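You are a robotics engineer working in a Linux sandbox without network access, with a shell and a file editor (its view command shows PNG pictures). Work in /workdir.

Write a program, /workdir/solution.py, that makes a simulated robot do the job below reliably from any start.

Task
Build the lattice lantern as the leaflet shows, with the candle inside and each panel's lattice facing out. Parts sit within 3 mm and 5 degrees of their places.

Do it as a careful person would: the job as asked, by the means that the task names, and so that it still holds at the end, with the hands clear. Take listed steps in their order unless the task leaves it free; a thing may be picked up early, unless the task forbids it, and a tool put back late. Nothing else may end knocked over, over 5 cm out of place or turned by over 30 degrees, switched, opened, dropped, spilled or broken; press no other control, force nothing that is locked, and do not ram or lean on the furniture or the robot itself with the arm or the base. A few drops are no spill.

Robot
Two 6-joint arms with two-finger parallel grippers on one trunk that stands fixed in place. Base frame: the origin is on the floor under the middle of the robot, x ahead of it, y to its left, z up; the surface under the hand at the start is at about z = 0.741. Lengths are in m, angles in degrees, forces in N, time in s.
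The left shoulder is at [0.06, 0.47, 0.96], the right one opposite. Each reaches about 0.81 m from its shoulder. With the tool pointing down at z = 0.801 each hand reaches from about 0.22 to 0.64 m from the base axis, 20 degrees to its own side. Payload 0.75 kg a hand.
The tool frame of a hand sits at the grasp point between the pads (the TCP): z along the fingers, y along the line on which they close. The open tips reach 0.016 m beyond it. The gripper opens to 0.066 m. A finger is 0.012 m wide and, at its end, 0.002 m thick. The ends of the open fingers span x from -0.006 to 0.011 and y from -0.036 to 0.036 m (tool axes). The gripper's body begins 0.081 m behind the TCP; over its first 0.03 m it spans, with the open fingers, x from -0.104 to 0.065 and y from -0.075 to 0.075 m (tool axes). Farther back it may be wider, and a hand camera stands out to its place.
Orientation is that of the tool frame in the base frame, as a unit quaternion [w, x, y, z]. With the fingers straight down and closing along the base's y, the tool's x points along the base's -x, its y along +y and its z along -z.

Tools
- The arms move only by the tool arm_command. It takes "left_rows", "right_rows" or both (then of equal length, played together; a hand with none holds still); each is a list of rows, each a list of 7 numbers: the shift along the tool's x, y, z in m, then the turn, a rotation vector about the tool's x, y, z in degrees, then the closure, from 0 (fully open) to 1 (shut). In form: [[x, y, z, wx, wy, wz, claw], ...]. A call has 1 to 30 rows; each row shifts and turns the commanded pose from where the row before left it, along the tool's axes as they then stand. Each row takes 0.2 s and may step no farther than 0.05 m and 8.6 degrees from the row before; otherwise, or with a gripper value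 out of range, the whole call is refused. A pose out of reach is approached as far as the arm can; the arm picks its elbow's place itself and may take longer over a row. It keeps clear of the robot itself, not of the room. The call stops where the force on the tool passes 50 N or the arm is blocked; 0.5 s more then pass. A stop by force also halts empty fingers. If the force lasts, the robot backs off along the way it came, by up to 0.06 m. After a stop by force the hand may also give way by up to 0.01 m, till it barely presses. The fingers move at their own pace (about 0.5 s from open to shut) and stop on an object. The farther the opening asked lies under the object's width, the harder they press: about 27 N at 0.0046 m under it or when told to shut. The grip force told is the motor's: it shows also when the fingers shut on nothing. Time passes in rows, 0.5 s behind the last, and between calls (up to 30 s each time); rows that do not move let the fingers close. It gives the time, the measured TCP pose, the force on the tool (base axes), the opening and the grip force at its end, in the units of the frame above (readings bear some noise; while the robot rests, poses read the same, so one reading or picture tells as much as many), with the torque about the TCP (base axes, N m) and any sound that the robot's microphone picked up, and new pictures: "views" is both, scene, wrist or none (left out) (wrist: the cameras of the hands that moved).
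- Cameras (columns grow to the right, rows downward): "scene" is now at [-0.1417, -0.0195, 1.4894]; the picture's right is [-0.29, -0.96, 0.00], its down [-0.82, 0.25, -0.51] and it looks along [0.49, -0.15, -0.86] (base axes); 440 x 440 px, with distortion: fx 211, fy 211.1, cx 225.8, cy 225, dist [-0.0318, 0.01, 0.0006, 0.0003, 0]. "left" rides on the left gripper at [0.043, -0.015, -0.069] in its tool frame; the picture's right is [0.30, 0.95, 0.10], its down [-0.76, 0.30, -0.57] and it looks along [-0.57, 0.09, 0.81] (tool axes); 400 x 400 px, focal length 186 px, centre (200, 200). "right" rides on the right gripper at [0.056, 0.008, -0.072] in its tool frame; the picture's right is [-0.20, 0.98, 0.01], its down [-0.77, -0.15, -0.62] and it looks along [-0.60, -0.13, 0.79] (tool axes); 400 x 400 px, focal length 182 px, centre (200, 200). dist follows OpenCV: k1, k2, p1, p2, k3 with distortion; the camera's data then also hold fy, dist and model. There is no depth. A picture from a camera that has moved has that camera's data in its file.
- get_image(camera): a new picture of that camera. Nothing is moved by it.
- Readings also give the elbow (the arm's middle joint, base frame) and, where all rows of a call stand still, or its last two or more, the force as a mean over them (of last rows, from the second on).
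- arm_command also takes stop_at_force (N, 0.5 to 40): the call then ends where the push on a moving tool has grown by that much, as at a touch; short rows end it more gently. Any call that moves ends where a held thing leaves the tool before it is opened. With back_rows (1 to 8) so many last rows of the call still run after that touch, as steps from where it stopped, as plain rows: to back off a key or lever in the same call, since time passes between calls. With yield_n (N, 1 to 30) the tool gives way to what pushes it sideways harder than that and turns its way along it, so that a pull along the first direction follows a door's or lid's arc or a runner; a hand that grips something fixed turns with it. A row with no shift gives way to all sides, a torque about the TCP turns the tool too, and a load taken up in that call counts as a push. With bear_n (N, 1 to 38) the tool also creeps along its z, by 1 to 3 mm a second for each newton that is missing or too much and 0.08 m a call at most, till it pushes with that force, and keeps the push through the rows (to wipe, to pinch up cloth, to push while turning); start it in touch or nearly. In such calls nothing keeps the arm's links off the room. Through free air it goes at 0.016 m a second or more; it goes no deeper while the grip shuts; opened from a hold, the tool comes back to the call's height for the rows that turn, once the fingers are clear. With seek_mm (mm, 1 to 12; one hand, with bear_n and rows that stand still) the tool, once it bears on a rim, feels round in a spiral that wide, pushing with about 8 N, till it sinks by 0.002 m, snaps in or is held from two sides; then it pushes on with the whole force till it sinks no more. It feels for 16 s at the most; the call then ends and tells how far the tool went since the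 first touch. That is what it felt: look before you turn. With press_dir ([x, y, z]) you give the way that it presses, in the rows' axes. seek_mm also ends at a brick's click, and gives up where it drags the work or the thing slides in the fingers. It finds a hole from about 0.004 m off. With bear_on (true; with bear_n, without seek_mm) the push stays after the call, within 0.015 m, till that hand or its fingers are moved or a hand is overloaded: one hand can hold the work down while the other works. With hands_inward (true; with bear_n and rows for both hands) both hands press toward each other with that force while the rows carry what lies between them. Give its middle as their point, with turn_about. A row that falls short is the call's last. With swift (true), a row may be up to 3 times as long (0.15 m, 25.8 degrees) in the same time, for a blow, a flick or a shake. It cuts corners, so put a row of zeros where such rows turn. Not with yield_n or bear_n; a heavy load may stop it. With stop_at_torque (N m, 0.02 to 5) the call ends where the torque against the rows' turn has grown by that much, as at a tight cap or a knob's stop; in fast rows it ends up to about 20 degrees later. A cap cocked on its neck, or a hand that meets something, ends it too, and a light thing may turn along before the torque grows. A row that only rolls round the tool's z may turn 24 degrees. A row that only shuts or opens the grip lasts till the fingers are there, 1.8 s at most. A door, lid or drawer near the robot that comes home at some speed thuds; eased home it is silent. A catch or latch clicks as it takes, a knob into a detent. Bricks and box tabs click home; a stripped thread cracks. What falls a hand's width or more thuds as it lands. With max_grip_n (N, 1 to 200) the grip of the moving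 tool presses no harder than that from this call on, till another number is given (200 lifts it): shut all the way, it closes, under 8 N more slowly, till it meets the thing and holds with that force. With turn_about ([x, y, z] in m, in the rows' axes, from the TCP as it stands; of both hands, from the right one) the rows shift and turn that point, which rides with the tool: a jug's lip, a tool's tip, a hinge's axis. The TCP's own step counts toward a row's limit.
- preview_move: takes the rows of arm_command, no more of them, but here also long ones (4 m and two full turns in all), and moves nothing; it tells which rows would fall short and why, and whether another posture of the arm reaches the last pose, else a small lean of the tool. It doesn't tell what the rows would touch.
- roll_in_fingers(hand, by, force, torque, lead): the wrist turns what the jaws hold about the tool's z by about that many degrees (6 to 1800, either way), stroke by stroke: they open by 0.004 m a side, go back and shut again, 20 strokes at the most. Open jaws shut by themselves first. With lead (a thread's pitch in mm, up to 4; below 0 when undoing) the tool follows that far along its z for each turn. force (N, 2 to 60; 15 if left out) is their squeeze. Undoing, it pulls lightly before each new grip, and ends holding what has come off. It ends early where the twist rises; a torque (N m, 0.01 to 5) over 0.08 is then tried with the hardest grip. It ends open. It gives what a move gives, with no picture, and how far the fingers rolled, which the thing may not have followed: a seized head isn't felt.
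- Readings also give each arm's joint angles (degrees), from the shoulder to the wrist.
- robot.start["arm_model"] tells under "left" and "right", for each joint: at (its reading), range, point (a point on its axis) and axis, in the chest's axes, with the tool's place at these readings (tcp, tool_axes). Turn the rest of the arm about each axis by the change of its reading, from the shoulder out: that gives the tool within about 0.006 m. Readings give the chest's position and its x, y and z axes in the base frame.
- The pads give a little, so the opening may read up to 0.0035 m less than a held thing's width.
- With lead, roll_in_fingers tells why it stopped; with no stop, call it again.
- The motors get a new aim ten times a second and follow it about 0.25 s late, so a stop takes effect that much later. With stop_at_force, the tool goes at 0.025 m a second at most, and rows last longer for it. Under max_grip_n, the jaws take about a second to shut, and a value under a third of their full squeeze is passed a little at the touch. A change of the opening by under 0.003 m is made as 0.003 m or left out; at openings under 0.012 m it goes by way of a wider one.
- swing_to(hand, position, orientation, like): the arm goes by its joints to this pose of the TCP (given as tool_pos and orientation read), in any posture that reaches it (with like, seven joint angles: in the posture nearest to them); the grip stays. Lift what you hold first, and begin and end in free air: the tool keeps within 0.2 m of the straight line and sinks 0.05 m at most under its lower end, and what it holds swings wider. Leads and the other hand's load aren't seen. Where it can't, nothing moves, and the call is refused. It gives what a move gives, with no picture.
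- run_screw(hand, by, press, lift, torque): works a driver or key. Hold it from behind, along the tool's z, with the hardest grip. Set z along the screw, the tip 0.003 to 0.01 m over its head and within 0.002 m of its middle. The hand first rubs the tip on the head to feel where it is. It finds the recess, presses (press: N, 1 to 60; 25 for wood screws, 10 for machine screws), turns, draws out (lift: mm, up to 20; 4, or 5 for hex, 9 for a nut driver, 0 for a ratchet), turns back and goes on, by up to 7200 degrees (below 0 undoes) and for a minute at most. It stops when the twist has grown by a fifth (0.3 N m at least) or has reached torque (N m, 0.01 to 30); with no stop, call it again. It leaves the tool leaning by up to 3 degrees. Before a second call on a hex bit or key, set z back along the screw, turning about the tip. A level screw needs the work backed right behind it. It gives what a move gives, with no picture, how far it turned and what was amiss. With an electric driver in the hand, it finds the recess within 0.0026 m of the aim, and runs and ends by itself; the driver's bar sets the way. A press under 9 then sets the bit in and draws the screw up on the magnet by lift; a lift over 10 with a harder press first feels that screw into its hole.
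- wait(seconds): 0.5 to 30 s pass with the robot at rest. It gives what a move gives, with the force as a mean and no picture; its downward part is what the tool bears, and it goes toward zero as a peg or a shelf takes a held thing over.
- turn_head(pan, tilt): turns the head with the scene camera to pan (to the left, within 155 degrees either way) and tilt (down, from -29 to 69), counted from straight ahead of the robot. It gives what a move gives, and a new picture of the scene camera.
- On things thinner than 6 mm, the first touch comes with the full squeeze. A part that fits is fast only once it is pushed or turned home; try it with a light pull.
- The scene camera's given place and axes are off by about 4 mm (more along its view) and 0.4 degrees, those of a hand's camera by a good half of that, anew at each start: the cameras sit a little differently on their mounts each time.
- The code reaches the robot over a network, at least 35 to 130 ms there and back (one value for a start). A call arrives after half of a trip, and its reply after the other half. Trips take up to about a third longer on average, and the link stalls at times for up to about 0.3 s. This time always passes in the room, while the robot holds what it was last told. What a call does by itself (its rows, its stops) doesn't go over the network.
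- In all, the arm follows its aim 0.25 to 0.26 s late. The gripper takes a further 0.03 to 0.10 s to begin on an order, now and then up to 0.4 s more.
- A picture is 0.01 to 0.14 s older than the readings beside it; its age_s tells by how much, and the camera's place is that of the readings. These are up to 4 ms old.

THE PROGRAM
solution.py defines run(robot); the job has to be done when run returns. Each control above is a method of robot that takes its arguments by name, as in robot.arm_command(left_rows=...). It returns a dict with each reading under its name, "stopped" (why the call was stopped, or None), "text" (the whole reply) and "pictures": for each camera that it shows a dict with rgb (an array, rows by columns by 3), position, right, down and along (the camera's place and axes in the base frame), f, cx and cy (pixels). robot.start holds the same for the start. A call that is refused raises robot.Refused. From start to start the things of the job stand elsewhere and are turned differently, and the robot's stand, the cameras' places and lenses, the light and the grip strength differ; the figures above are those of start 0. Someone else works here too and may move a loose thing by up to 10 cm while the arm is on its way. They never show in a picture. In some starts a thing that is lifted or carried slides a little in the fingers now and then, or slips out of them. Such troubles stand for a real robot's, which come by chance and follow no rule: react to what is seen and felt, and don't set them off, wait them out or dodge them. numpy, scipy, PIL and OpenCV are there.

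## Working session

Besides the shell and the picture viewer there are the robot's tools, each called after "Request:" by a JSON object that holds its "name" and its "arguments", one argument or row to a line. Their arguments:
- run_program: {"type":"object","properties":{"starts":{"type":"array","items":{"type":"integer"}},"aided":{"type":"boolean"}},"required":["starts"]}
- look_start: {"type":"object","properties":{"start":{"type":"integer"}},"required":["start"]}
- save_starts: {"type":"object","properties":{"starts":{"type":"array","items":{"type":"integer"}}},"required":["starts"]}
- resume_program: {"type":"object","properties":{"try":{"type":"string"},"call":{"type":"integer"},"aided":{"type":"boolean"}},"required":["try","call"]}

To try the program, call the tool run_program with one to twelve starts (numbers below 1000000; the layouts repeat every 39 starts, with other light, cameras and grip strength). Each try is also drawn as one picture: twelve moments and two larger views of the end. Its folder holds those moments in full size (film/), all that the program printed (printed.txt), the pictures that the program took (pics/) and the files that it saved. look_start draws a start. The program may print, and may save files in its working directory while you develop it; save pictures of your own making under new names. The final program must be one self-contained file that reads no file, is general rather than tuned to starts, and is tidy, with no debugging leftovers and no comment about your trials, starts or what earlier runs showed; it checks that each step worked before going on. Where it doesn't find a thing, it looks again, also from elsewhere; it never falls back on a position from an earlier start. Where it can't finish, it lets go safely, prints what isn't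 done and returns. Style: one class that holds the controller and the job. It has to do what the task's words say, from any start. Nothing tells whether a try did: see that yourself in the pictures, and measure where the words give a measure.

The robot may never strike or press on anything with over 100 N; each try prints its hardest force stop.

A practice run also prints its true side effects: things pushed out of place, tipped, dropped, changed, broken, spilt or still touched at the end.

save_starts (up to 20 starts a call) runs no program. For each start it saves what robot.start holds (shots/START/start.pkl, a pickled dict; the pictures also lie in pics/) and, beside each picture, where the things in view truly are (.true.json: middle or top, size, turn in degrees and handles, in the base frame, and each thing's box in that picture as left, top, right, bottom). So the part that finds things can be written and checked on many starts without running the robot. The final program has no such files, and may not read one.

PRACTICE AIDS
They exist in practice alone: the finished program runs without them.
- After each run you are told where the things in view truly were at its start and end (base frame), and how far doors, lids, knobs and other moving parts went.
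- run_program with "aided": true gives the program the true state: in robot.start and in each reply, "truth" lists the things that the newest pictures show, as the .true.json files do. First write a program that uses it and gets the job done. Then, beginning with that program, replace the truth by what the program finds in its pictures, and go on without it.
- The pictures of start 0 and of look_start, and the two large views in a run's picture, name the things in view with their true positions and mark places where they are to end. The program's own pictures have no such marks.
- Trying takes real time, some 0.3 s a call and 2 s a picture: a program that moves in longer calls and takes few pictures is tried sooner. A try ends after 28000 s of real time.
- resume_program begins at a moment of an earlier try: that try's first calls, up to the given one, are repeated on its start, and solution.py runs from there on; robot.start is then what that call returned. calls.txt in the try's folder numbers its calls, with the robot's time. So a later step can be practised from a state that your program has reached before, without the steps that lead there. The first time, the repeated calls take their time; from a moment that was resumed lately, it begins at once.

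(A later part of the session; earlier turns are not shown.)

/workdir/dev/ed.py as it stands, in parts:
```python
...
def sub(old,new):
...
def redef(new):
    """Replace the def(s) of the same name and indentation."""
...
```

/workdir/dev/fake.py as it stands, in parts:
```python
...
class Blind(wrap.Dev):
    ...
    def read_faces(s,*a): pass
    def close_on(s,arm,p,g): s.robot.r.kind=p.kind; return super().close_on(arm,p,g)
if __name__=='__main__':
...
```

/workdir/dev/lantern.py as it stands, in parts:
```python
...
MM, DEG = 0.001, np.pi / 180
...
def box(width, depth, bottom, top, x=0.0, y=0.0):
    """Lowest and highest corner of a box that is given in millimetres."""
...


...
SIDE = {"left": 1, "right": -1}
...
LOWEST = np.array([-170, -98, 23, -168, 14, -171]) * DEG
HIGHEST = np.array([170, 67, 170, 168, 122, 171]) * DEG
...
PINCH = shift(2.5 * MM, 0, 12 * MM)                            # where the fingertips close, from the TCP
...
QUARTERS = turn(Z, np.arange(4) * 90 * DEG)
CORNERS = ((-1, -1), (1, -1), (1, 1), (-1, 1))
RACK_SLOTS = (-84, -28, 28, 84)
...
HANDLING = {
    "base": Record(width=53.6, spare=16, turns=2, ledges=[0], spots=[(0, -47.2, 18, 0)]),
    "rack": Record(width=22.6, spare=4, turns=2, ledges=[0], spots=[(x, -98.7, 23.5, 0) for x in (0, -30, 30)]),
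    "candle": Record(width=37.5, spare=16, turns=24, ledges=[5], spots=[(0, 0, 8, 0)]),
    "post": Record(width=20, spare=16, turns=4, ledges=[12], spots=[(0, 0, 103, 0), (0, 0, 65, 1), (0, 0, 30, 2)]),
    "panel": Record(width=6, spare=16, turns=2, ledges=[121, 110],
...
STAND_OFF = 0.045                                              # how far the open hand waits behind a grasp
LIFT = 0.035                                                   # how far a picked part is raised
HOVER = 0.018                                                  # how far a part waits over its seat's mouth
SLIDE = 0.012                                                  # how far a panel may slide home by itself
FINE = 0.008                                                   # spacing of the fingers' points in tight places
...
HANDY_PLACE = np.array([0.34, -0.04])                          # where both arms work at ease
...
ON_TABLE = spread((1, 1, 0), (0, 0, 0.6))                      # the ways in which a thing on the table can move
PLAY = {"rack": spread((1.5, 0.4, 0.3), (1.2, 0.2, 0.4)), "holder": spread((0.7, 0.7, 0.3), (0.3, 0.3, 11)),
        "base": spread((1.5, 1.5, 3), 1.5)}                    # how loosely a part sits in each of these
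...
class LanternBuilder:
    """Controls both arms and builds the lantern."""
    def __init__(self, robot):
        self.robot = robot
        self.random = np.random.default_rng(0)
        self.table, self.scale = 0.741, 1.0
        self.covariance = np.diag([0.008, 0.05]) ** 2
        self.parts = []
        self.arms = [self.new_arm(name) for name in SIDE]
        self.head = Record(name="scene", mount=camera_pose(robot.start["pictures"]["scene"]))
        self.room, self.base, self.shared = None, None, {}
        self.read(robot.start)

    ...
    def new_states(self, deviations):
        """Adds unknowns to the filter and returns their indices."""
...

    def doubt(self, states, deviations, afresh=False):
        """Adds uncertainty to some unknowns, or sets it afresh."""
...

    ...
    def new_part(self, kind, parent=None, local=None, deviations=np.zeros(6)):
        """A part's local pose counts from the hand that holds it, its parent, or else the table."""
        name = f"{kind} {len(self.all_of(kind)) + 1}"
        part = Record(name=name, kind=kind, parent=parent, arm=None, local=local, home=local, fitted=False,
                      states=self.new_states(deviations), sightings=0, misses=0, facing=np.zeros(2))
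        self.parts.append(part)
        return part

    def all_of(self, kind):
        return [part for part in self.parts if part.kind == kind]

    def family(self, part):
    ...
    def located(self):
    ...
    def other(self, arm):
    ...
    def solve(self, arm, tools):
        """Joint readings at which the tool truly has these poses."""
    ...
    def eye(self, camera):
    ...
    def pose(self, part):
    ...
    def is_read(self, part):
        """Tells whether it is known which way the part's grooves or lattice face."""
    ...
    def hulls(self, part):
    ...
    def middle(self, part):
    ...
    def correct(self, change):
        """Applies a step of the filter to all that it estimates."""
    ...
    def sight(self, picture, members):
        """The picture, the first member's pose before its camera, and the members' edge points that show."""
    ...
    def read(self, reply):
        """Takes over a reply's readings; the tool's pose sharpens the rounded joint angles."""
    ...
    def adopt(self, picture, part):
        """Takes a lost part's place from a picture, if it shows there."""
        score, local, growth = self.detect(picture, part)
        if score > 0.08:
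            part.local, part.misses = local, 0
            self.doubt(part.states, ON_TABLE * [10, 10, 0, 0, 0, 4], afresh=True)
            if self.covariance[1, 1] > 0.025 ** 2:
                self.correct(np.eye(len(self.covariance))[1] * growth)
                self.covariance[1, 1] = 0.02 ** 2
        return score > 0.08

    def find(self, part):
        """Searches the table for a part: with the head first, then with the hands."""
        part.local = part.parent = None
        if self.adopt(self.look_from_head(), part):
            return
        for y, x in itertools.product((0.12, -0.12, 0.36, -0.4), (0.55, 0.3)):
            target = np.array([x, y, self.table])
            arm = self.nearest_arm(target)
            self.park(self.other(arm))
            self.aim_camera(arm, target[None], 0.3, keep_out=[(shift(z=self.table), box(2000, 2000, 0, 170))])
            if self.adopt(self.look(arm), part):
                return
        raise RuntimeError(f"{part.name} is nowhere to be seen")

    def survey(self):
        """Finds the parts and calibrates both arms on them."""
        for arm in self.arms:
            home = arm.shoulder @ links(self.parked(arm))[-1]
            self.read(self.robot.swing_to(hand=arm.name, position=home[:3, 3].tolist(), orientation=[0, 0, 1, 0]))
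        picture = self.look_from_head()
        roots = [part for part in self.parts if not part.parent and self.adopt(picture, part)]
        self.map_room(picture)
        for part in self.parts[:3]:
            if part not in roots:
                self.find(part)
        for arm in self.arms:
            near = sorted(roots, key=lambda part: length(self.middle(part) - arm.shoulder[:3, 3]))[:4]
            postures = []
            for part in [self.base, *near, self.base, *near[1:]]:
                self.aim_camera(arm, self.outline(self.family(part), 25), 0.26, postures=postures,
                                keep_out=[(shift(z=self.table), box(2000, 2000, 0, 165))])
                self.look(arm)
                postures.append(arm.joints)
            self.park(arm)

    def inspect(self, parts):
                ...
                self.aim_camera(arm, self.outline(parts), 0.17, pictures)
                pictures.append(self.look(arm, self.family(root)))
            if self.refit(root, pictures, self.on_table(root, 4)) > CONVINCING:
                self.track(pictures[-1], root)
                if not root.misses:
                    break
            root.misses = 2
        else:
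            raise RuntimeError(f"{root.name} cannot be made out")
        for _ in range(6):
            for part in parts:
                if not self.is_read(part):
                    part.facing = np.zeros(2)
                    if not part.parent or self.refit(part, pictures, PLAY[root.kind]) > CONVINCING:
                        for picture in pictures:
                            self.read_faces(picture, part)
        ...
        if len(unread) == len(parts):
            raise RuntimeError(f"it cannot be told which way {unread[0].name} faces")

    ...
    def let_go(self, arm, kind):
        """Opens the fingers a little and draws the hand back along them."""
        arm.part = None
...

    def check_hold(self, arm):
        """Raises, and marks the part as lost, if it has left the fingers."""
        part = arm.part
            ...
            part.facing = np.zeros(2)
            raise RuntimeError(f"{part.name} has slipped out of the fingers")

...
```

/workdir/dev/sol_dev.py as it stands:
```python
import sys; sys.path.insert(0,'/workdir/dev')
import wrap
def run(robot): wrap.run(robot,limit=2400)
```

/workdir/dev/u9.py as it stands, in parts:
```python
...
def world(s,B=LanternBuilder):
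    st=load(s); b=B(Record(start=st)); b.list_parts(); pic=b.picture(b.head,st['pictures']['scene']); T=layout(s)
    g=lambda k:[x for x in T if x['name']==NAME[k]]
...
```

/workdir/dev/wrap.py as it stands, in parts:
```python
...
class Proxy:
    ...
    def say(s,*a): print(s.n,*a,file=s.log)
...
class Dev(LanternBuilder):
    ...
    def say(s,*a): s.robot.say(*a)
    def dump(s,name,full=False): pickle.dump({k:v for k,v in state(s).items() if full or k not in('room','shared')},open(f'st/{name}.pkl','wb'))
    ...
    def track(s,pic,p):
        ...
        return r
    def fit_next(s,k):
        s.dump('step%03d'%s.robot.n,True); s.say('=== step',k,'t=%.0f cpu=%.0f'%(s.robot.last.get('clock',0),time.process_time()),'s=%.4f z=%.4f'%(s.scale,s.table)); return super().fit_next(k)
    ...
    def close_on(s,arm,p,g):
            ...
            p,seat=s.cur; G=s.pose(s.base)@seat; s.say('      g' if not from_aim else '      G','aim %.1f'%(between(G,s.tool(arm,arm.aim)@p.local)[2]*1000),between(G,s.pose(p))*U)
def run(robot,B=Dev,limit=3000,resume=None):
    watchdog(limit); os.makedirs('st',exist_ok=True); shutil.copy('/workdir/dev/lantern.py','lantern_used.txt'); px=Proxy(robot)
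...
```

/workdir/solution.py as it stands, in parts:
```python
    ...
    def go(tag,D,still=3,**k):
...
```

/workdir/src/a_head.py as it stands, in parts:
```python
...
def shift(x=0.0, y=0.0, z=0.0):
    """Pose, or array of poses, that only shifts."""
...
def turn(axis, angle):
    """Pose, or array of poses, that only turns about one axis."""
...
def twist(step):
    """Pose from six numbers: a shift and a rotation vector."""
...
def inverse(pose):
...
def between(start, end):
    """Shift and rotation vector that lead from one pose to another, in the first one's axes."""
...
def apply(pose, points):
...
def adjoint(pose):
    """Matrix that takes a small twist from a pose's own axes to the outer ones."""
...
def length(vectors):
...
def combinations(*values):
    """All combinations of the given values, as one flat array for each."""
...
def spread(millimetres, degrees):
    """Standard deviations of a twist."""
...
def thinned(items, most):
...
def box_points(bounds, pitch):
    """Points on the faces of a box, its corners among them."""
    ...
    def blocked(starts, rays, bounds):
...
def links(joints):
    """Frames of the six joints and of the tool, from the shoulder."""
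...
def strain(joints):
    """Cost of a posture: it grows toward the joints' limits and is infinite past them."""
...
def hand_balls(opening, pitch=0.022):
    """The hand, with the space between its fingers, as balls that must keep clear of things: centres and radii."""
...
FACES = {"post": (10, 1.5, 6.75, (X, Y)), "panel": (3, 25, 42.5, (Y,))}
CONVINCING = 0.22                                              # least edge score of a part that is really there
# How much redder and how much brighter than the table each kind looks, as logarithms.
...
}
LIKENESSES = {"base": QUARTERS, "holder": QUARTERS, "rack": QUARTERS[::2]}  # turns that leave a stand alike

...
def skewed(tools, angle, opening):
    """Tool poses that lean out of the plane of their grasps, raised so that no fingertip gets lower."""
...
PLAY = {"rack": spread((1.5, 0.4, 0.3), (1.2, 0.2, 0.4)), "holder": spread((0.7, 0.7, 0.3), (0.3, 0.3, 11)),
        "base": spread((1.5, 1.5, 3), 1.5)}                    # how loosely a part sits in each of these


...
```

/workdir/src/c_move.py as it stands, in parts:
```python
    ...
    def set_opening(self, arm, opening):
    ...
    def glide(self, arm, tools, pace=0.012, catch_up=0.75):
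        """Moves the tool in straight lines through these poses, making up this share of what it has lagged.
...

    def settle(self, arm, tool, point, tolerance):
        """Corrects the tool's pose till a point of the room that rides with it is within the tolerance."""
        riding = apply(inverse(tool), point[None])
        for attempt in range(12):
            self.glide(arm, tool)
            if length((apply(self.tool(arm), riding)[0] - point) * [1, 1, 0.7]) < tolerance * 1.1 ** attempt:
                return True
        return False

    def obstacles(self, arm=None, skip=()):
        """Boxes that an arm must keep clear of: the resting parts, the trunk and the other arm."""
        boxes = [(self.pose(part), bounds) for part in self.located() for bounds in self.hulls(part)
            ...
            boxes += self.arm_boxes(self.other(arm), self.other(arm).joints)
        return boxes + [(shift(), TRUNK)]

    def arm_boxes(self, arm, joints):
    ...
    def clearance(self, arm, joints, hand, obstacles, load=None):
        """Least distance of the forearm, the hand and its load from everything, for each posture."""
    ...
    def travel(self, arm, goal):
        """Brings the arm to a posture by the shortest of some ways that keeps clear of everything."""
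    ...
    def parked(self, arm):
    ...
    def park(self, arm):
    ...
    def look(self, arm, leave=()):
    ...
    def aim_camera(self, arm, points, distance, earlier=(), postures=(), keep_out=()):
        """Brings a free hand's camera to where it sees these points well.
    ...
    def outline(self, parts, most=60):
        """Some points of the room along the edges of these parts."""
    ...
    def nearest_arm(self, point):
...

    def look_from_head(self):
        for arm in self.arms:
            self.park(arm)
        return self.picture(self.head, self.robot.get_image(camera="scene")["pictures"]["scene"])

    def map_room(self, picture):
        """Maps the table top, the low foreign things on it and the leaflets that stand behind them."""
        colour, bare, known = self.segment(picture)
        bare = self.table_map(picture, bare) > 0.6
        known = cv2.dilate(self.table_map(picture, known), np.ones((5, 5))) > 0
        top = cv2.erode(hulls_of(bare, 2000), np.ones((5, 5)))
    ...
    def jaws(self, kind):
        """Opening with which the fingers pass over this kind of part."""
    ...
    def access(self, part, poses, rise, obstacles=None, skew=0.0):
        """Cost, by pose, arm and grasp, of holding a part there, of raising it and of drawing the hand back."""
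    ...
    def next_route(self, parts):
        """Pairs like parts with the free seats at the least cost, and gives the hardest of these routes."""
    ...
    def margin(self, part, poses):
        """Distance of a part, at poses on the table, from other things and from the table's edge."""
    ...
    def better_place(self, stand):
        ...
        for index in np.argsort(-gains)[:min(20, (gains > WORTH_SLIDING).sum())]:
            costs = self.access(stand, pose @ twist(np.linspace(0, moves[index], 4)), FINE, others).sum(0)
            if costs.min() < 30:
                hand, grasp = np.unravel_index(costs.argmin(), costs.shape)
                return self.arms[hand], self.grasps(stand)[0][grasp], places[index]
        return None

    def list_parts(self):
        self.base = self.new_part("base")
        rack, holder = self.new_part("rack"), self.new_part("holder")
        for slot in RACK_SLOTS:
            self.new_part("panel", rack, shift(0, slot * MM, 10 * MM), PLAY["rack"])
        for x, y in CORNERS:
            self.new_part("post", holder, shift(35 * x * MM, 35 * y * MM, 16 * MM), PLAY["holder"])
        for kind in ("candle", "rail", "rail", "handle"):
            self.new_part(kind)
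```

View /workdir/runs/010_start3/film.png

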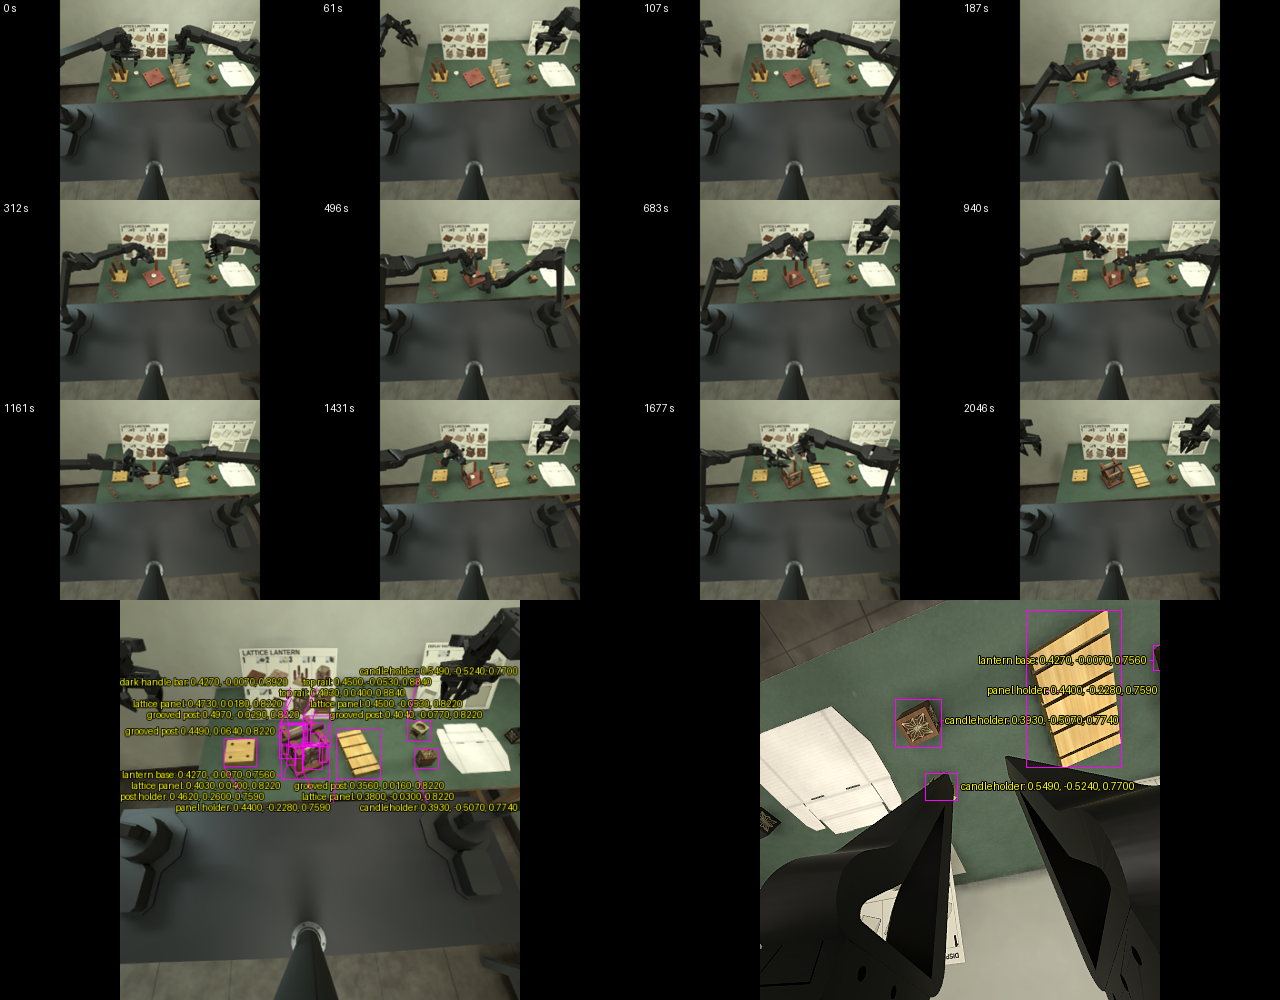

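```bash
cd /workdir; cat > src/d_job.py <<'EOF'

    # ------------------------------------------------------------------------ finding the parts

    def rests(self, part):
        """The poses in which a part can lie on the table, at the origin."""
        corners = box_points(self.hulls(part)[0], 1), box_points(self.hulls(part)[-1], 1)
        turned = [(rest, apply(rest, np.vstack(corners))) for rest in RESTS.get(part.kind, QUARTERS[:1])]
        return [shift(*-points[:, :2].mean(0), -points[:, Z].min()) @ rest for rest, points in turned]

    def adopt(self, picture, part):
        """Takes a lost part's place from a picture, if it shows there."""
        rests = self.rests(part)[:None if part.fallen else 1]
        score, local, growth = max((self.detect(picture, part, rest) for rest in rests), key=lambda found: found[0])
        if score > 0.08:
            part.local, part.home, part.misses = local, local, 0
            self.doubt(part.states, np.sqrt(np.diag(self.on_table(part, 10, 4))), afresh=True)
            if self.covariance[1, 1] > 0.025 ** 2:
                self.correct(np.eye(len(self.covariance))[1] * growth)
                self.covariance[1, 1] = 0.02 ** 2
        return score > 0.08

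    @staticmethod
    def on_table(part, sliding, turning):
        """Covariance, in a part's own axes, of so many small moves on the table."""
        moves = np.kron(np.eye(2), part.local[:3, :3].T) * ON_TABLE * np.repeat([sliding, turning], 3)
        return moves @ moves.T

    def find(self, part):
        """Searches the table for a part: with the head first, then with the hands."""
        overview = self.look_from_head()
        part.local = part.parent = None
        for member in self.family(part):
            member.facing *= member.fitted
        picture, places = overview, itertools.product((0.12, -0.12, 0.36, -0.4), (0.55, 0.3))
        while not self.adopt(picture, part):
            y, x = next(places, (None, None))
            if x is None:
                raise RuntimeError(f"{part.name} is nowhere to be seen")
            target = np.array([x, y, self.table])
            arm = self.free_arm(target)
            self.aim_camera(arm, target[None], 0.3, keep_out=self.low_air())
            picture = self.look(arm)
        self.map_room(overview)

    def low_air(self):
        """The layer over the table in which parts may stand, as an obstacle."""
        return [(shift(z=self.table), box(2000, 2000, 0, 165))]

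    def free_arm(self, point):
        """The empty hand that is nearest to a point, with the other one out of its way."""
        arm = self.nearest_arm(point)
        if arm.part:
            arm = self.other(arm)
        self.park(self.other(arm))
        return arm

    def survey(self):
        """Finds the parts and calibrates both arms on them."""
        for arm in self.arms:
            home = arm.shoulder @ links(self.parked(arm))[-1]
            self.read(self.robot.swing_to(hand=arm.name, position=home[:3, 3].tolist(), orientation=[0, 0, 1, 0]))
        picture = self.look_from_head()
        for part in self.parts:
            if part.local is None:
                self.adopt(picture, part)
        self.map_room(picture)
        for stand in self.stands:
            if stand.local is None:
                self.find(stand)
        roots = [part for part in self.located() if not part.parent]
        for arm in self.arms:
            near = sorted(roots, key=lambda part: length(self.middle(part) - arm.shoulder[:3, 3]))[:4]
            self.park(self.other(arm))
            postures = []
            for part in [self.base, *near, self.base, *near[1:]]:
                self.aim_camera(arm, self.outline(self.family(part), 25), 0.26, (), postures, self.low_air())
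                self.look(arm)
                postures.append(arm.joints)
        self.surveyed = True

    def confirm(self, root, pictures):
        """Raises if the pictures show that a thing on the table, with all it carries, has been moved."""
        sights = [sight for sight in (self.sight(picture, self.family(root)) for picture in pictures) if len(sight[2]) > 25]
        if sights and self.align(sights, np.pad(self.on_table(root, 1, 1), (0, 1)))[1] < CONVINCING:
            root.misses = MISSES
            raise RuntimeError(f"{root.name} is not where it was")

    def measure(self, root):
        """Measures a thing on the table from two sides, and seeks it if it is gone; gives the pictures."""
        for _ in range(3):
            turns = QUARTERS[:1]
            if root.local is None or root.misses >= MISSES:
                self.find(root)
                turns = LIKENESSES.get(root.kind, turns)
            arm, pictures = self.free_arm(self.middle(root)), []
            for _ in range(2):
                self.aim_camera(arm, self.outline(self.family(root)[1:] or [root]), 0.17, pictures)
                pictures.append(self.look(arm, self.family(root)))
            if self.refit(root, pictures, self.on_table(root, 5, 5), turns) > CONVINCING:
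                self.track(pictures[-1], root)
                if not root.misses:
                    return pictures
            root.misses = MISSES
        raise RuntimeError(f"{root.name} cannot be made out")

    def inspect(self, parts):
        """Measures resting parts of one family, and looks from more sides till it is clear how they face."""
        root = parts[0].parent or parts[0]
        pictures = self.measure(root)
        arm = pictures[0].camera
        for _ in range(6):
            for part in parts:
                if not self.is_read(part):
                    part.facing = np.zeros(2)
                    turns = QUARTERS if part.kind == "post" else QUARTERS[:1]
                    if not part.parent or self.refit(part, pictures, np.diag(PLAY[root.kind] ** 2), turns) > CONVINCING:
                        for picture in pictures:
                            self.read_faces(picture, part)
            unread = [part for part in parts if not self.is_read(part)]
            if not unread:
                return
            self.aim_camera(arm, self.outline(unread[:1]), 0.17, pictures)
            pictures.append(self.look(arm, unread))
        if len(unread) == len(parts):
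            raise RuntimeError(f"it cannot be told which way {unread[0].name} faces")

    # ------------------------------------------------------------------------ gripping

    def holds(self, arm, part):
        return abs(arm.opening + MM - HANDLING[part.kind].width * MM * self.scale) < 3 * MM

    def grip(self, arm, part, grasp, skew=0.0):
        """Brings the open hand over a part and shuts it; gives the grasp that it has truly got."""
        def tool(back=0.0):
            return skewed(self.pose(part) @ grasp, skew, self.jaws(part.kind)) @ shift(z=-back)

        self.set_opening(arm, max(self.jaws(part.kind), 0 if part.arm else 0.04))
        self.travel(arm, self.solve(arm, tool(STAND_OFF)))
        if part.arm:
            self.measure_held(part)
        else:
            root = part.parent or part
            self.doubt(root.states, np.sqrt(np.diag(self.on_table(root, 1, 1))))
            self.confirm(root, [self.look(arm)])
        self.set_opening(arm, self.jaws(part.kind))
        for back, tolerance in ((25, 2), (8, 2), (0, 0.8)):
            self.settle(arm, tool(back * MM), (tool() @ PINCH)[:3, 3], tolerance * MM)
        missed = between(tool() @ PINCH, self.tool(arm) @ PINCH)
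        if length(missed[:3]) < 4 * MM:
            self.set_opening(arm, 0)
            if self.holds(arm, part):
                missed = between(self.pose(part) @ grasp @ PINCH, self.tool(arm) @ PINCH)
                return grasp @ PINCH @ twist(missed * [1, 0, 1, 0, 1, 0]) @ inverse(PINCH)
        self.let_go(arm, part.kind)
        raise RuntimeError(f"the {arm.name} hand has missed {part.name}")

    def attach(self, arm, part, grasp):
        part.arm, part.parent, part.local, part.fitted, arm.part = arm, None, inverse(grasp), False, part
        self.doubt(part.states, spread(1.5, 1.5), afresh=True)

    def let_go(self, arm, kind):
        """Opens the fingers a little and draws the hand back along them."""
        arm.part = None
        self.set_opening(arm, self.jaws(kind))
        self.glide(arm, self.tool(arm) @ shift(z=-STAND_OFF))

    def check_hold(self, arm):
        """Raises, and marks the part as lost, if it has left the fingers."""
        part = arm.part
        if part and not self.holds(arm, part):
            arm.part = None
            self.lose(part)
            raise RuntimeError(f"{part.name} has slipped out of the fingers")

    @staticmethod
    def lose(part):
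        part.arm = part.parent = part.local = None
        part.fitted, part.fallen = False, True

    def pick(self, arm, part, grasp, skew):
        stand, lift = part.parent, self.lift(part)
        self.park(self.other(arm))
        self.attach(arm, part, self.grip(arm, part, grasp, skew))
        if stand:
            self.doubt(stand.states, 2 * ON_TABLE)
        self.glide(arm, shift(z=lift) @ self.tool(arm))
        self.check_hold(arm)

    def measure_held(self, part):
        """Measures, with both hands' cameras, how a part sits in the fingers; gives the pictures."""
        self.check_hold(part.arm)
        pictures = [self.look(arm, [part]) for arm in (self.other(part.arm), part.arm)]
        for slip in (3, 10):
            moves = adjoint(inverse(part.local) @ PINCH) * spread((slip, 0.6, slip), (1, slip, 1))
            score, part.misses = self.refit(part, pictures, moves @ moves.T), 0
            self.track(pictures[0], part)
            if score > CONVINCING and not part.misses:
                break
        if score <= CONVINCING:
            raise RuntimeError(f"{part.name} cannot be made out in the fingers")
        self.track(pictures[1], part)
        return pictures

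    def hand_over(self, part, taker, grasp, meeting):
        giver = part.arm
        self.park(taker)
        self.travel(giver, self.solve(giver, meeting @ inverse(part.local)))
        self.aim_camera(taker, self.outline([part]), 0.17)
        self.measure_held(part)
        self.attach(taker, part, self.grip(taker, part, grasp))
        self.let_go(giver, part.kind)
        self.check_hold(taker)

    def set_down(self, part):
        """Puts a held part on a free place of the table, as low as the grasp allows."""
        arm = part.arm
        self.park(self.other(arm))
        x, y, yaws = combinations(np.arange(0.25, 0.56, 0.05), SIDE[arm.name] * np.arange(0, 0.45, 0.05),
                                  np.arange(8) * 45 * DEG)
        places = np.vstack([shift(x, y, self.table) @ turn(Z, yaws) @ rest for rest in self.rests(part)[:1] + [shift()]])
        joints = self.solve(arm, places @ inverse(part.local))
        gap = self.clearance(arm, joints, hand_balls(self.jaws(part.kind)), self.obstacles(arm))
        costs = strain(joints) - 500 * self.margin(part, places) - 10 * length(places[:, :2, 3] - HANDY_PLACE)
        place = places[np.argmin(costs + 5 * places[:, Z, Z] + 100 * (gap < 0))]
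        self.travel(arm, self.solve(arm, shift(z=LIFT) @ place @ inverse(part.local)))
        for height in (0.01, -MM):
            self.glide(arm, shift(z=height) @ place @ inverse(part.local))
        part.arm, part.local = None, shift(z=-self.table) @ place
        self.doubt(part.states, np.sqrt(np.diag(self.on_table(part, 3, 3))), afresh=True)
        self.let_go(arm, part.kind)

    def slide(self, stand):
        """Slides the base or the rack to a better place, if there is one."""
        move = self.better_place(stand)
        if move and move[0].part:
            self.set_down(move[0].part)
            move = self.better_place(stand)
        if not move:
            return False
        arm, grasp, place = move
        self.park(self.other(arm))
        grasp, start = self.grip(arm, stand, grasp), self.pose(stand)
        way = between(start, place)
        try:
            for share in np.linspace(0, 1, int(length(way / spread(25, 15))) + 2)[1:]:
                self.glide(arm, start @ twist(share * way) @ grasp, 0.006)
                if not self.holds(arm, stand):
                    raise RuntimeError(f"{stand.name} has slipped out of the fingers")
        finally:
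            stand.local = stand.local @ twist(between(start, self.tool(arm) @ inverse(grasp)) * (ON_TABLE > 0))
            self.doubt(stand.states, 4 * ON_TABLE)
            self.let_go(arm, stand.kind)
        self.measure(stand)
        return True

    # ------------------------------------------------------------------------ fitting

    def above(self, part, heights):
        """Poses of a part at these heights over its seat."""
        return self.pose(self.base) @ part.seat @ shift(z=heights)

    def height(self, part):
        return between(self.above(part, 0), self.pose(part))[Z]

    def lower(self, part, heights, pace=0.012, catch_up=0.75):
        self.glide(part.arm, self.above(part, heights) @ inverse(part.local), pace, catch_up)

    def watch(self, part):
        """Measures a held part against the lantern."""
        self.doubt(self.base.states, ON_TABLE)
        pictures = self.measure_held(part)
        self.confirm(self.base, pictures)
        return pictures

    def pass_ledge(self, part, ledge):
        """Lowers a part past a height at which it can catch; where it lands on the rim, it is raised and aimed anew."""
        for _ in range(14):
            self.settle(part.arm, self.above(part, ledge + 4 * MM) @ inverse(part.local),
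                        self.above(part, ledge)[:3, 3], 0.8 * MM)
            self.lower(part, ledge + np.array([1, -4.5]) * MM, 2 * MM)
            if self.height(part) < ledge - 1.5 * MM:
                self.watch(part)
                if self.height(part) < ledge - 1.5 * MM:
                    return
            self.lower(part, ledge + 7 * MM, catch_up=0)
            self.watch(part)
        raise RuntimeError(f"{part.name} does not find its way in")

    def sink(self, part):
        """Lowers a part that has entered its seat, stage by stage, as far as the fingers have room."""
        arm, depths = part.arm, np.linspace(0, 1.5 * SLIDE * (part.kind == "panel"), 7)
        room = self.clearance(arm, self.solve(arm, self.above(part, depths) @ inverse(part.local)),
                              hand_balls(self.jaws(part.kind), FINE), self.obstacles(arm))
        depth, snags = depths[room.clip(None, 5 * MM).argmax()], 0
        while snags < 3:
            aim = max(self.height(part) - 0.02, depth - MM)
            self.lower(part, aim, 4 * MM)
            if self.height(part) < depth + 1.5 * MM:
                return
            if self.height(part) > aim + 6 * MM:
                self.lower(part, self.height(part) + 3 * MM, catch_up=0)
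                self.watch(part)
            snags += self.height(part) > aim + 6 * MM or aim < depth
        if self.height(part) > depth + 4 * MM:
            raise RuntimeError(f"{part.name} sticks on its way down")

    def insert(self, part):
        """Brings a held part over its seat, lowers it in under the other hand's camera and lets it go."""
        arm, helper, mouth = part.arm, self.other(part.arm), self.mouth(part.kind)
        self.park(helper)
        self.travel(arm, self.solve(arm, self.above(part, mouth + HOVER) @ inverse(part.local)))
        swept = self.solve(arm, self.above(part, np.linspace(0, mouth, 3)) @ inverse(part.local))
        rim = box_points(self.hulls(part)[0] * [1, 1, 0], 0.02)
        self.aim_camera(helper, thinned(np.vstack(apply(self.above(part, mouth + np.array([MM, 0.014])), rim)), 40),
                        0.11 + 0.4 * np.ptp(rim[:, X]), postures=part.watched_from,
                        keep_out=[item for joints in swept for item in self.arm_boxes(arm, joints)])
        part.watched_from.append(helper.joints)
        self.watch(part)
        try:
            self.lower(part, mouth + 7 * MM)
            self.watch(part)
            for ledge in HANDLING[part.kind].ledges:
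                self.pass_ledge(part, ledge * MM * self.scale)
            self.sink(part)
        except RuntimeError:
            if arm.part:
                self.lower(part, mouth + HOVER, catch_up=0)
            raise
        part.arm, part.parent, part.local = None, self.base, part.seat.copy()
        self.doubt(part.states, PLAY["base"], afresh=True)
        self.let_go(arm, part.kind)
        self.doubt(self.base.states, 2 * ON_TABLE)
        self.check_seat(part, [self.look(camera, [part]) for camera in (helper, arm)])

    def check_seat(self, part, pictures):
        """Measures whether a part sits in its seat, and looks from more sides before it says no."""
        for _ in range(3):
            seen = self.refit(part, pictures, np.diag(PLAY["base"] ** 2)) > CONVINCING
            error = between(part.seat, part.local) * [1, 1, 1, 1, 1, part.kind != "candle"]
            part.fitted = bool(seen and length(error[:3]) < 3 * MM and length(error[3:]) < 4 * DEG)
            if part.fitted:
                part.local = part.seat @ twist(error.clip(-SEATED, SEATED))
                self.doubt(part.states, SEATED, afresh=True)
                return
            arm = self.free_arm(self.middle(part))
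            self.aim_camera(arm, self.outline([part]), 0.17, pictures)
            pictures = pictures[-2:] + [self.look(arm, [part])]
        if not seen:
            self.lose(part)
        raise RuntimeError(f"{part.name} does not sit in its seat")

    # ------------------------------------------------------------------------ the job

    def undone(self):
        """The parts that are still to be fitted, in the leaflet's order."""
        return [part for kind in ORDER for part in self.all_of(kind) if not part.fitted]

    def fit_next(self):
        """Fits one more part, or makes room for it."""
        for arm in self.arms:
            self.check_hold(arm)
        for stand in self.stands:
            if (stand.local is None or stand.misses >= MISSES) and (stand is self.base or self.family(stand)[1:]):
                self.measure(stand)
        if not self.family(self.base)[1:] and self.slides < 4 and self.slide(self.base):
            self.slides += 1
            return
        parts = [arm.part for arm in self.arms if arm.part]
        if not parts:
            parts = [part for part in self.undone() if part.kind == self.undone()[0].kind]
            parts = [part for part in parts if part.parent is None or part.parent is self.base][:1] or parts
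            self.inspect(parts)
            if parts[0].parent and parts[0].parent.kind == "rack":
                self.slide(parts[0].parent)
        route = self.next_route([part for part in parts if self.is_read(part)])
        if not route:
            raise RuntimeError(f"{parts[0].name} cannot be brought to a seat")
        part, part.seat = route.part, route.seat
        for arm, grasp, meeting in route.legs:
            if meeting is not None:
                self.hand_over(part, arm, grasp, meeting)
            elif not part.arm:
                self.pick(arm, part, grasp, route.skew)
        self.insert(part)

    def attempt(self, step, *arguments):
        """Runs a step and tells whether it worked."""
        try:
            step(*arguments)
        except (RuntimeError, self.robot.Refused) as trouble:
            print(f"Trouble: {trouble}")
            return False
        return True

    def build(self):
        troubles = 0
        while self.undone() and troubles < PATIENCE:
            troubles += not self.attempt(self.fit_next if self.surveyed else self.survey)
        for arm in self.arms:
            if self.attempt(self.check_hold, arm) and arm.part:
                self.attempt(self.set_down, arm.part)
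        for arm in self.arms:
            self.attempt(self.park, arm)
        if self.undone():
            print("Not fitted:", ", ".join(part.name for part in self.undone()))


def run(robot):
    LanternBuilder(robot).build()
EOF
cd dev; cat > e4.py <<'EOF'
from ed import *
sub('''        self.room, self.base, self.shared = None, None, {}
''','''        self.stands = self.list_parts()
        self.base = self.stands[0]
        self.room, self.shared, self.surveyed, self.slides = None, {}, False, 0
''')
s=open('/workdir/src/c_move.py').read(); open('/workdir/src/c_move.py','w').write(s[:s.index('\n    def list_parts')])
sub('''    def all_of(self, kind):''','''    def list_parts(self):
        """Enters all that the job needs, and gives the things on which others stand."""
        base, rack, holder = (self.new_part(kind) for kind in ("base", "rack", "holder"))
        for slot in RACK_SLOTS:
            self.new_part("panel", rack, shift(0, slot * MM, 10 * MM), PLAY["rack"])
        for x, y in CORNERS:
            self.new_part("post", holder, shift(35 * x * MM, 35 * y * MM, 16 * MM), PLAY["holder"])
        for kind in ("candle", "rail", "rail", "handle"):
            self.new_part(kind)
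        return base, rack, holder

    def all_of(self, kind):''')
sub('''        part = Record(name=name, kind=kind, parent=parent, arm=None, local=local, home=local, fitted=False,
                      states=self.new_states(deviations), sightings=0, misses=0, facing=np.zeros(2))''',
'''        part = Record(name=name, kind=kind, parent=parent, arm=None, local=local, home=local, seat=None,
                      fitted=False, fallen=False, states=self.new_states(deviations), sightings=0, misses=0,
                      facing=np.zeros(2), watched_from=[])''')
redef('''
    def refit(self, part, pictures, prior, turns=QUARTERS[:1]):
        """Seeks a part's pose anew in several pictures at once, near each of some turns; gives the score."""
        prior, start, best, found = np.pad(prior, (0, 1)), part.local, 0, part.local
        members = self.family(part) if len(turns) > 1 else [part]
        part.sightings += 1
        for guess in turns:
            part.local = start @ guess
            sights = [sight for sight in (self.sight(picture, members) for picture in pictures) if len(sight[2]) > 8]
            if sights:
                step, score = self.align(sights, prior)
                if score > best:
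                    best, found = score, part.local @ twist(step)
        part.local = found if best > CONVINCING else start
        self.doubt(part.states, np.minimum(np.sqrt(np.diag(prior)[:6]), spread(0.8, 1)), afresh=True)
        return best
''')
redef('''
    def settle(self, arm, tool, point, tolerance):
        """Corrects the tool's pose till a point of the room that rides with it is near enough, or it is blocked."""
        riding, lag = apply(inverse(tool), point[None]), 0
        for attempt in range(12):
            self.glide(arm, tool)
            error = apply(self.tool(arm), riding)[0] - point
            lag += error * (attempt > 0)
            if length(error * [1, 1, 0.6]) < tolerance * 1.12 ** attempt or length(lag) > 0.012:
                return
''')
redef('''
    def look_from_head(self):
        """Raises the hands clear of whatever may stand near them, parks them and takes the scene picture."""
        for arm in sorted(self.arms, key=lambda arm: -self.tool(arm)[Z, 3]):
            rise = self.table + 0.26 - self.tool(arm)[Z, 3]
            if rise > 0:
                self.travel(arm, self.solve(arm, shift(z=rise) @ self.tool(arm)).clip(LOWEST, HIGHEST))
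            self.park(arm)
        return self.picture(self.head, self.robot.get_image(camera="scene")["pictures"]["scene"])
''')
sub('''LIKENESSES = {''','''ORDER = ("candle", "post", "panel", "rail", "handle")          # as on the leaflet
RESTS = {"post": [turn(Y, 90 * DEG)], "panel": [turn(X, 90 * DEG)],
         "rail": turn(X, np.arange(4) * 90 * DEG), "handle": turn(X, np.arange(4) * 90 * DEG)}
LIKENESSES = {''')
sub('''CONVINCING = 0.22 ''','''MISSES = 2                                                     # pictures without a part after which it is sought
CONVINCING = 0.22 ''')
sub('''        "base": spread((1.5, 1.5, 3), 1.5)}                    # how loosely a part sits in each of these
''','''        "base": spread((1.5, 1.5, 4), 1.5)}                    # how loosely a part sits in each of these
SEATED = spread((0.3, 0.3, 0.2), (0.15, 0.15, 0.8))            # how near its seat a fitted part is
PATIENCE = 12                                                  # troubles after which the job is given up
''')
sub('''            costs = self.access(stand, pose @ twist(np.linspace(0, moves[index], 4)), FINE, others).sum(0)
            if costs.min() < 30:
''','''            costs = self.access(stand, pose @ twist(np.linspace(0, moves[index], 4)), FINE, others).sum(0)
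            if costs.min() < 30:
                costs += [[20 * bool(arm.part)] for arm in self.arms]
''')
EOF
python e4.py
python - <<'EOF'
import re
s=open('/workdir/dev/wrap.py').read()
a=s.index('    def fit_next'); b=s.index('def run(')
s=s[:a]+'''    def fit_next(s):
        s.dump('step%03d'%s.robot.n,True); s.say('=== step',s.undone()[0].kind,'cpu=%.0f'%time.process_time(),'s=%.4f z=%.4f'%(s.scale,s.table)); return super().fit_next()
    def detect(s,pic,p,*a):
        r=super().detect(pic,p,*a); s.say('  detect',p.name,pic.camera.name,'%.2f'%r[0],None if r[1] is None else r[1][:2,3]*1000); return r
    def refit(s,p,pics,*d):
        a=p.local; r=super().refit(p,pics,*d); s.say('  refit',p.name,'%.2f'%r,between(a,p.local)*U); return r
    def align(s,*a):
        r=super().align(*a); s.lastscore=r[1]; return r
    def confirm(s,root,pics):
        s.lastscore=9
        try: return super().confirm(root,pics)
        finally: P=s.pose(root); s.say('   confirm',root.name,'%.2f'%s.lastscore,P[:2,3]*1000,'%.1f'%np.degrees(np.arctan2(P[1,0],P[0,0])),*(['now',between(s.above(s.cur,0),s.pose(s.cur))*U] if s.cur else []))
    def grip(s,arm,p,g,skew=0.):
        s.say(' pass' if p.arm else ' pick',p.name,arm.name,'tilt %.0f'%np.degrees(np.arccos(-g[2,2])),(g@PINCH)[:3,3]*1000,'skew %.0f'%(skew/DEG))
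        r=super().grip(arm,p,g,skew); s.say('  closed w=%.1f'%(arm.opening*1000),between(s.pose(p)@g,s.tool(arm))*U); return r
    def better_place(s,p):
        r=super().better_place(p)
        if r: s.say(' slide',p.name,r[0].name,s.pose(p)[:2,3]*1000,r[2][:2,3]*1000,'%.0f'%(between(s.pose(p),r[2])[5]/DEG))
        return r
    def insert(s,p):
        s.say(' insert',p.name,p.arm.name,p.seat[:3,3]*1000); s.cur=p
        try: return super().insert(p)
        finally: s.cur=None
    def check_seat(s,p,pics):
        s.say(' check',p.name); super().check_seat(p,pics); s.say(' placed',p.name)
    def pass_ledge(s,p,ledge):
        s.pecks=0
        try: return super().pass_ledge(p,ledge)
        finally: s.say('  LEDGE',p.kind,round(ledge/s.scale*1000),'pecks',s.pecks)
    def lower(s,p,h,*a,**k):
        super().lower(p,h,*a,**k); s.pecks=getattr(s,'pecks',0)+(np.size(h)>1)
        s.say('      peck' if np.size(h)>1 else '      low ','%.1f'%(np.ravel(h)[-1]*1000),between(s.above(p,0),s.pose(p))*U)
'''+s[b:]
open('/workdir/dev/wrap.py','w').write(s)
for f in('u9.py','u4.py'):
    s=open(f).read().replace('b.list_parts(); ',''); s=s.replace("    return b\ndef tilt","    b.surveyed=True; return b\ndef tilt"); open(f,'w').write(s)
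s=open('fake.py').read()
s=s.replace("    def close_on(s,arm,p,g): s.robot.r.kind=p.kind; return super().close_on(arm,p,g)","    def confirm(s,*a): pass\n    def grip(s,arm,p,*g): s.robot.r.kind=p.kind; return super().grip(arm,p,*g)")
open('fake.py','w').write(s)
EOF
timeout 280 python fake.py 6; grep -v 'refit\|   low\|peck' /tmp/f/log.txt | head -70
```

```text
337 31.399656986
0 === step candle cpu=1 s=0.9955 z=0.7470
5  pick candle 1 left tilt 12 [ 0.   0.  13.1] skew 0
11   closed w=36.3 [ 0. -0.  0.  0.  0.  0.]
12  insert candle 1 left [ 0.   0.  16.9]
21  check candle 1
21  placed candle 1
21 === step post cpu=4 s=0.9955 z=0.7470
26  pick post 1 left tilt 24 [  0.    0.  108.5] skew 0
33   closed w=18.9 [ 0.  0.  0.  0.  0. -0.]
34  insert post 1 left [51.8 51.8 10. ]
43  check post 1
43  placed post 1
43 === step post cpu=6 s=0.9955 z=0.7470
50  pick post 2 left tilt 12 [  0.    0.  107.6] skew 0
57   closed w=18.9 [-0. -0.  0.  0. -0. -0.]
58  insert post 2 left [ 51.8 -51.8  10. ]
68  check post 2
68  placed post 2
68 === step post cpu=8 s=0.9955 z=0.7470
74  pick post 4 left tilt 12 [  0.    0.  107.6] skew 0
82   closed w=18.9 [ 0. -0.  0.  0.  0. -0.]
83  insert post 4 left [-51.8  51.8  10. ]
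93  check post 4
93  placed post 4
93 === step post cpu=9 s=0.9955 z=0.7470
99  pick post 3 left tilt 0 [  0.    0.  106.5] skew 0
106   closed w=18.9 [-0.  0.  0. -0. -0.  0.]
107  insert post 3 left [-51.8 -51.8  10. ]
116  check post 3
116  placed post 3
116 === step panel cpu=11 s=0.9955 z=0.7470
120  pick panel 1 right tilt 12 [-32.9   0.  100.7] skew 0
127   closed w=5.0 [ 0. -0.  0.  0.  0.  0.]
131  pass panel 1 left tilt 48 [ 15.9   0.  102.5] skew 0
137   closed w=5.0 [-0.  0.  0. -0.  0. -0.]
139  insert panel 1 left [ -0.  -51.8  21.9]
156  check panel 1
156  placed panel 1
156 === step panel cpu=17 s=0.9955 z=0.7470
163  pick panel 3 right tilt 60 [ 32.9   0.  102.5] skew 0
171   closed w=5.0 [ 0.  0.  0. -0.  0. -0.]
175  pass panel 3 left tilt 24 [-15.9   0.  101.6] skew 0
181   closed w=5.0 [-0. -0.  0.  0. -0.  0.]
183  insert panel 3 left [ 0.  51.8 21.9]
200  check panel 3
200  placed panel 3
200 === step panel cpu=20 s=0.9955 z=0.7470
203  pick panel 4 right tilt 48 [ 32.9   0.  102.5] skew 0
210   closed w=5.0 [-0.  0. -0.  0. -0. -0.]
214  pass panel 4 left tilt 12 [-15.9   0.  100.7] skew 0
221   closed w=5.0 [-0. -0. -0.  0. -0.  0.]
223  insert panel 4 left [-51.8   0.   21.9]
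241  check panel 4
241  placed panel 4
241 === step panel cpu=23 s=0.9955 z=0.7470
245  pick panel 2 right tilt 36 [  0.    0.  102.2] skew 0
253   closed w=5.0 [-0.  0. -0.  0.  0. -0.]
254  insert panel 2 right [51.8 -0.  21.9]
270  check panel 2
270  placed panel 2
270 === step rail cpu=24 s=0.9955 z=0.7470
274  pick rail 1 right tilt 24 [13.9  0.   9. ] skew 0
281   closed w=18.9 [-0.  0. -0. -0. -0. -0.]
282  insert rail 1 right [ 51.8  -0.  131.4]
291  check rail 1
291  placed rail 1
291 === step rail cpu=29 s=0.9955 z=0.7470
295  pick rail 2 left tilt 0 [-13.9   0.    7. ] skew 0
302   closed w=18.9 [ 0.  0. -0. -0. -0. -0.]
303  insert rail 2 left [-51.8   0.  131.4]
```

```bash
cd /workdir; sed -i 's/limit=2400/limit=6000/' dev/sol_dev.py; cp dev/sol_dev.py solution.py; cat solution.py; cd dev; python - <<'EOF'
import resource,sys,runpy
sys.argv=['fake.py','2']
runpy.run_path('fake.py',run_name='__main__')
print(resource.getrusage(resource.RUSAGE_SELF).ru_maxrss/1000)
EOF
grep -v 'refit\|   low\|peck' /tmp/f/log.txt | head -8; free -m
```

```text
import sys; sys.path.insert(0,'/workdir/dev')
import wrap
def run(robot): wrap.run(robot,limit=6000)
317 36.610814142
198.036
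0 === step candle cpu=1 s=1.0682 z=0.7430
0  slide base 1 left [439.  37.] [339.  -3.] 0
0  pick base 1 left tilt 0 [50.4 -0.  23.2] skew 0
5   closed w=56.3 [-0.  0.  0.  0. -0.  0.]
15 === step candle cpu=2 s=1.0682 z=0.7430
17  pick candle 1 right tilt 0 [ 0.   0.  12.5] skew 0
24   closed w=39.1 [ 0. -0. -0.  0. -0.  0.]
25  insert candle 1 right [ 0.   0.  18.2]
               total        used        free      shared  buff/cache   available
Mem:            3984         284        3647          13         274        3700
Swap:              0           0           0
```

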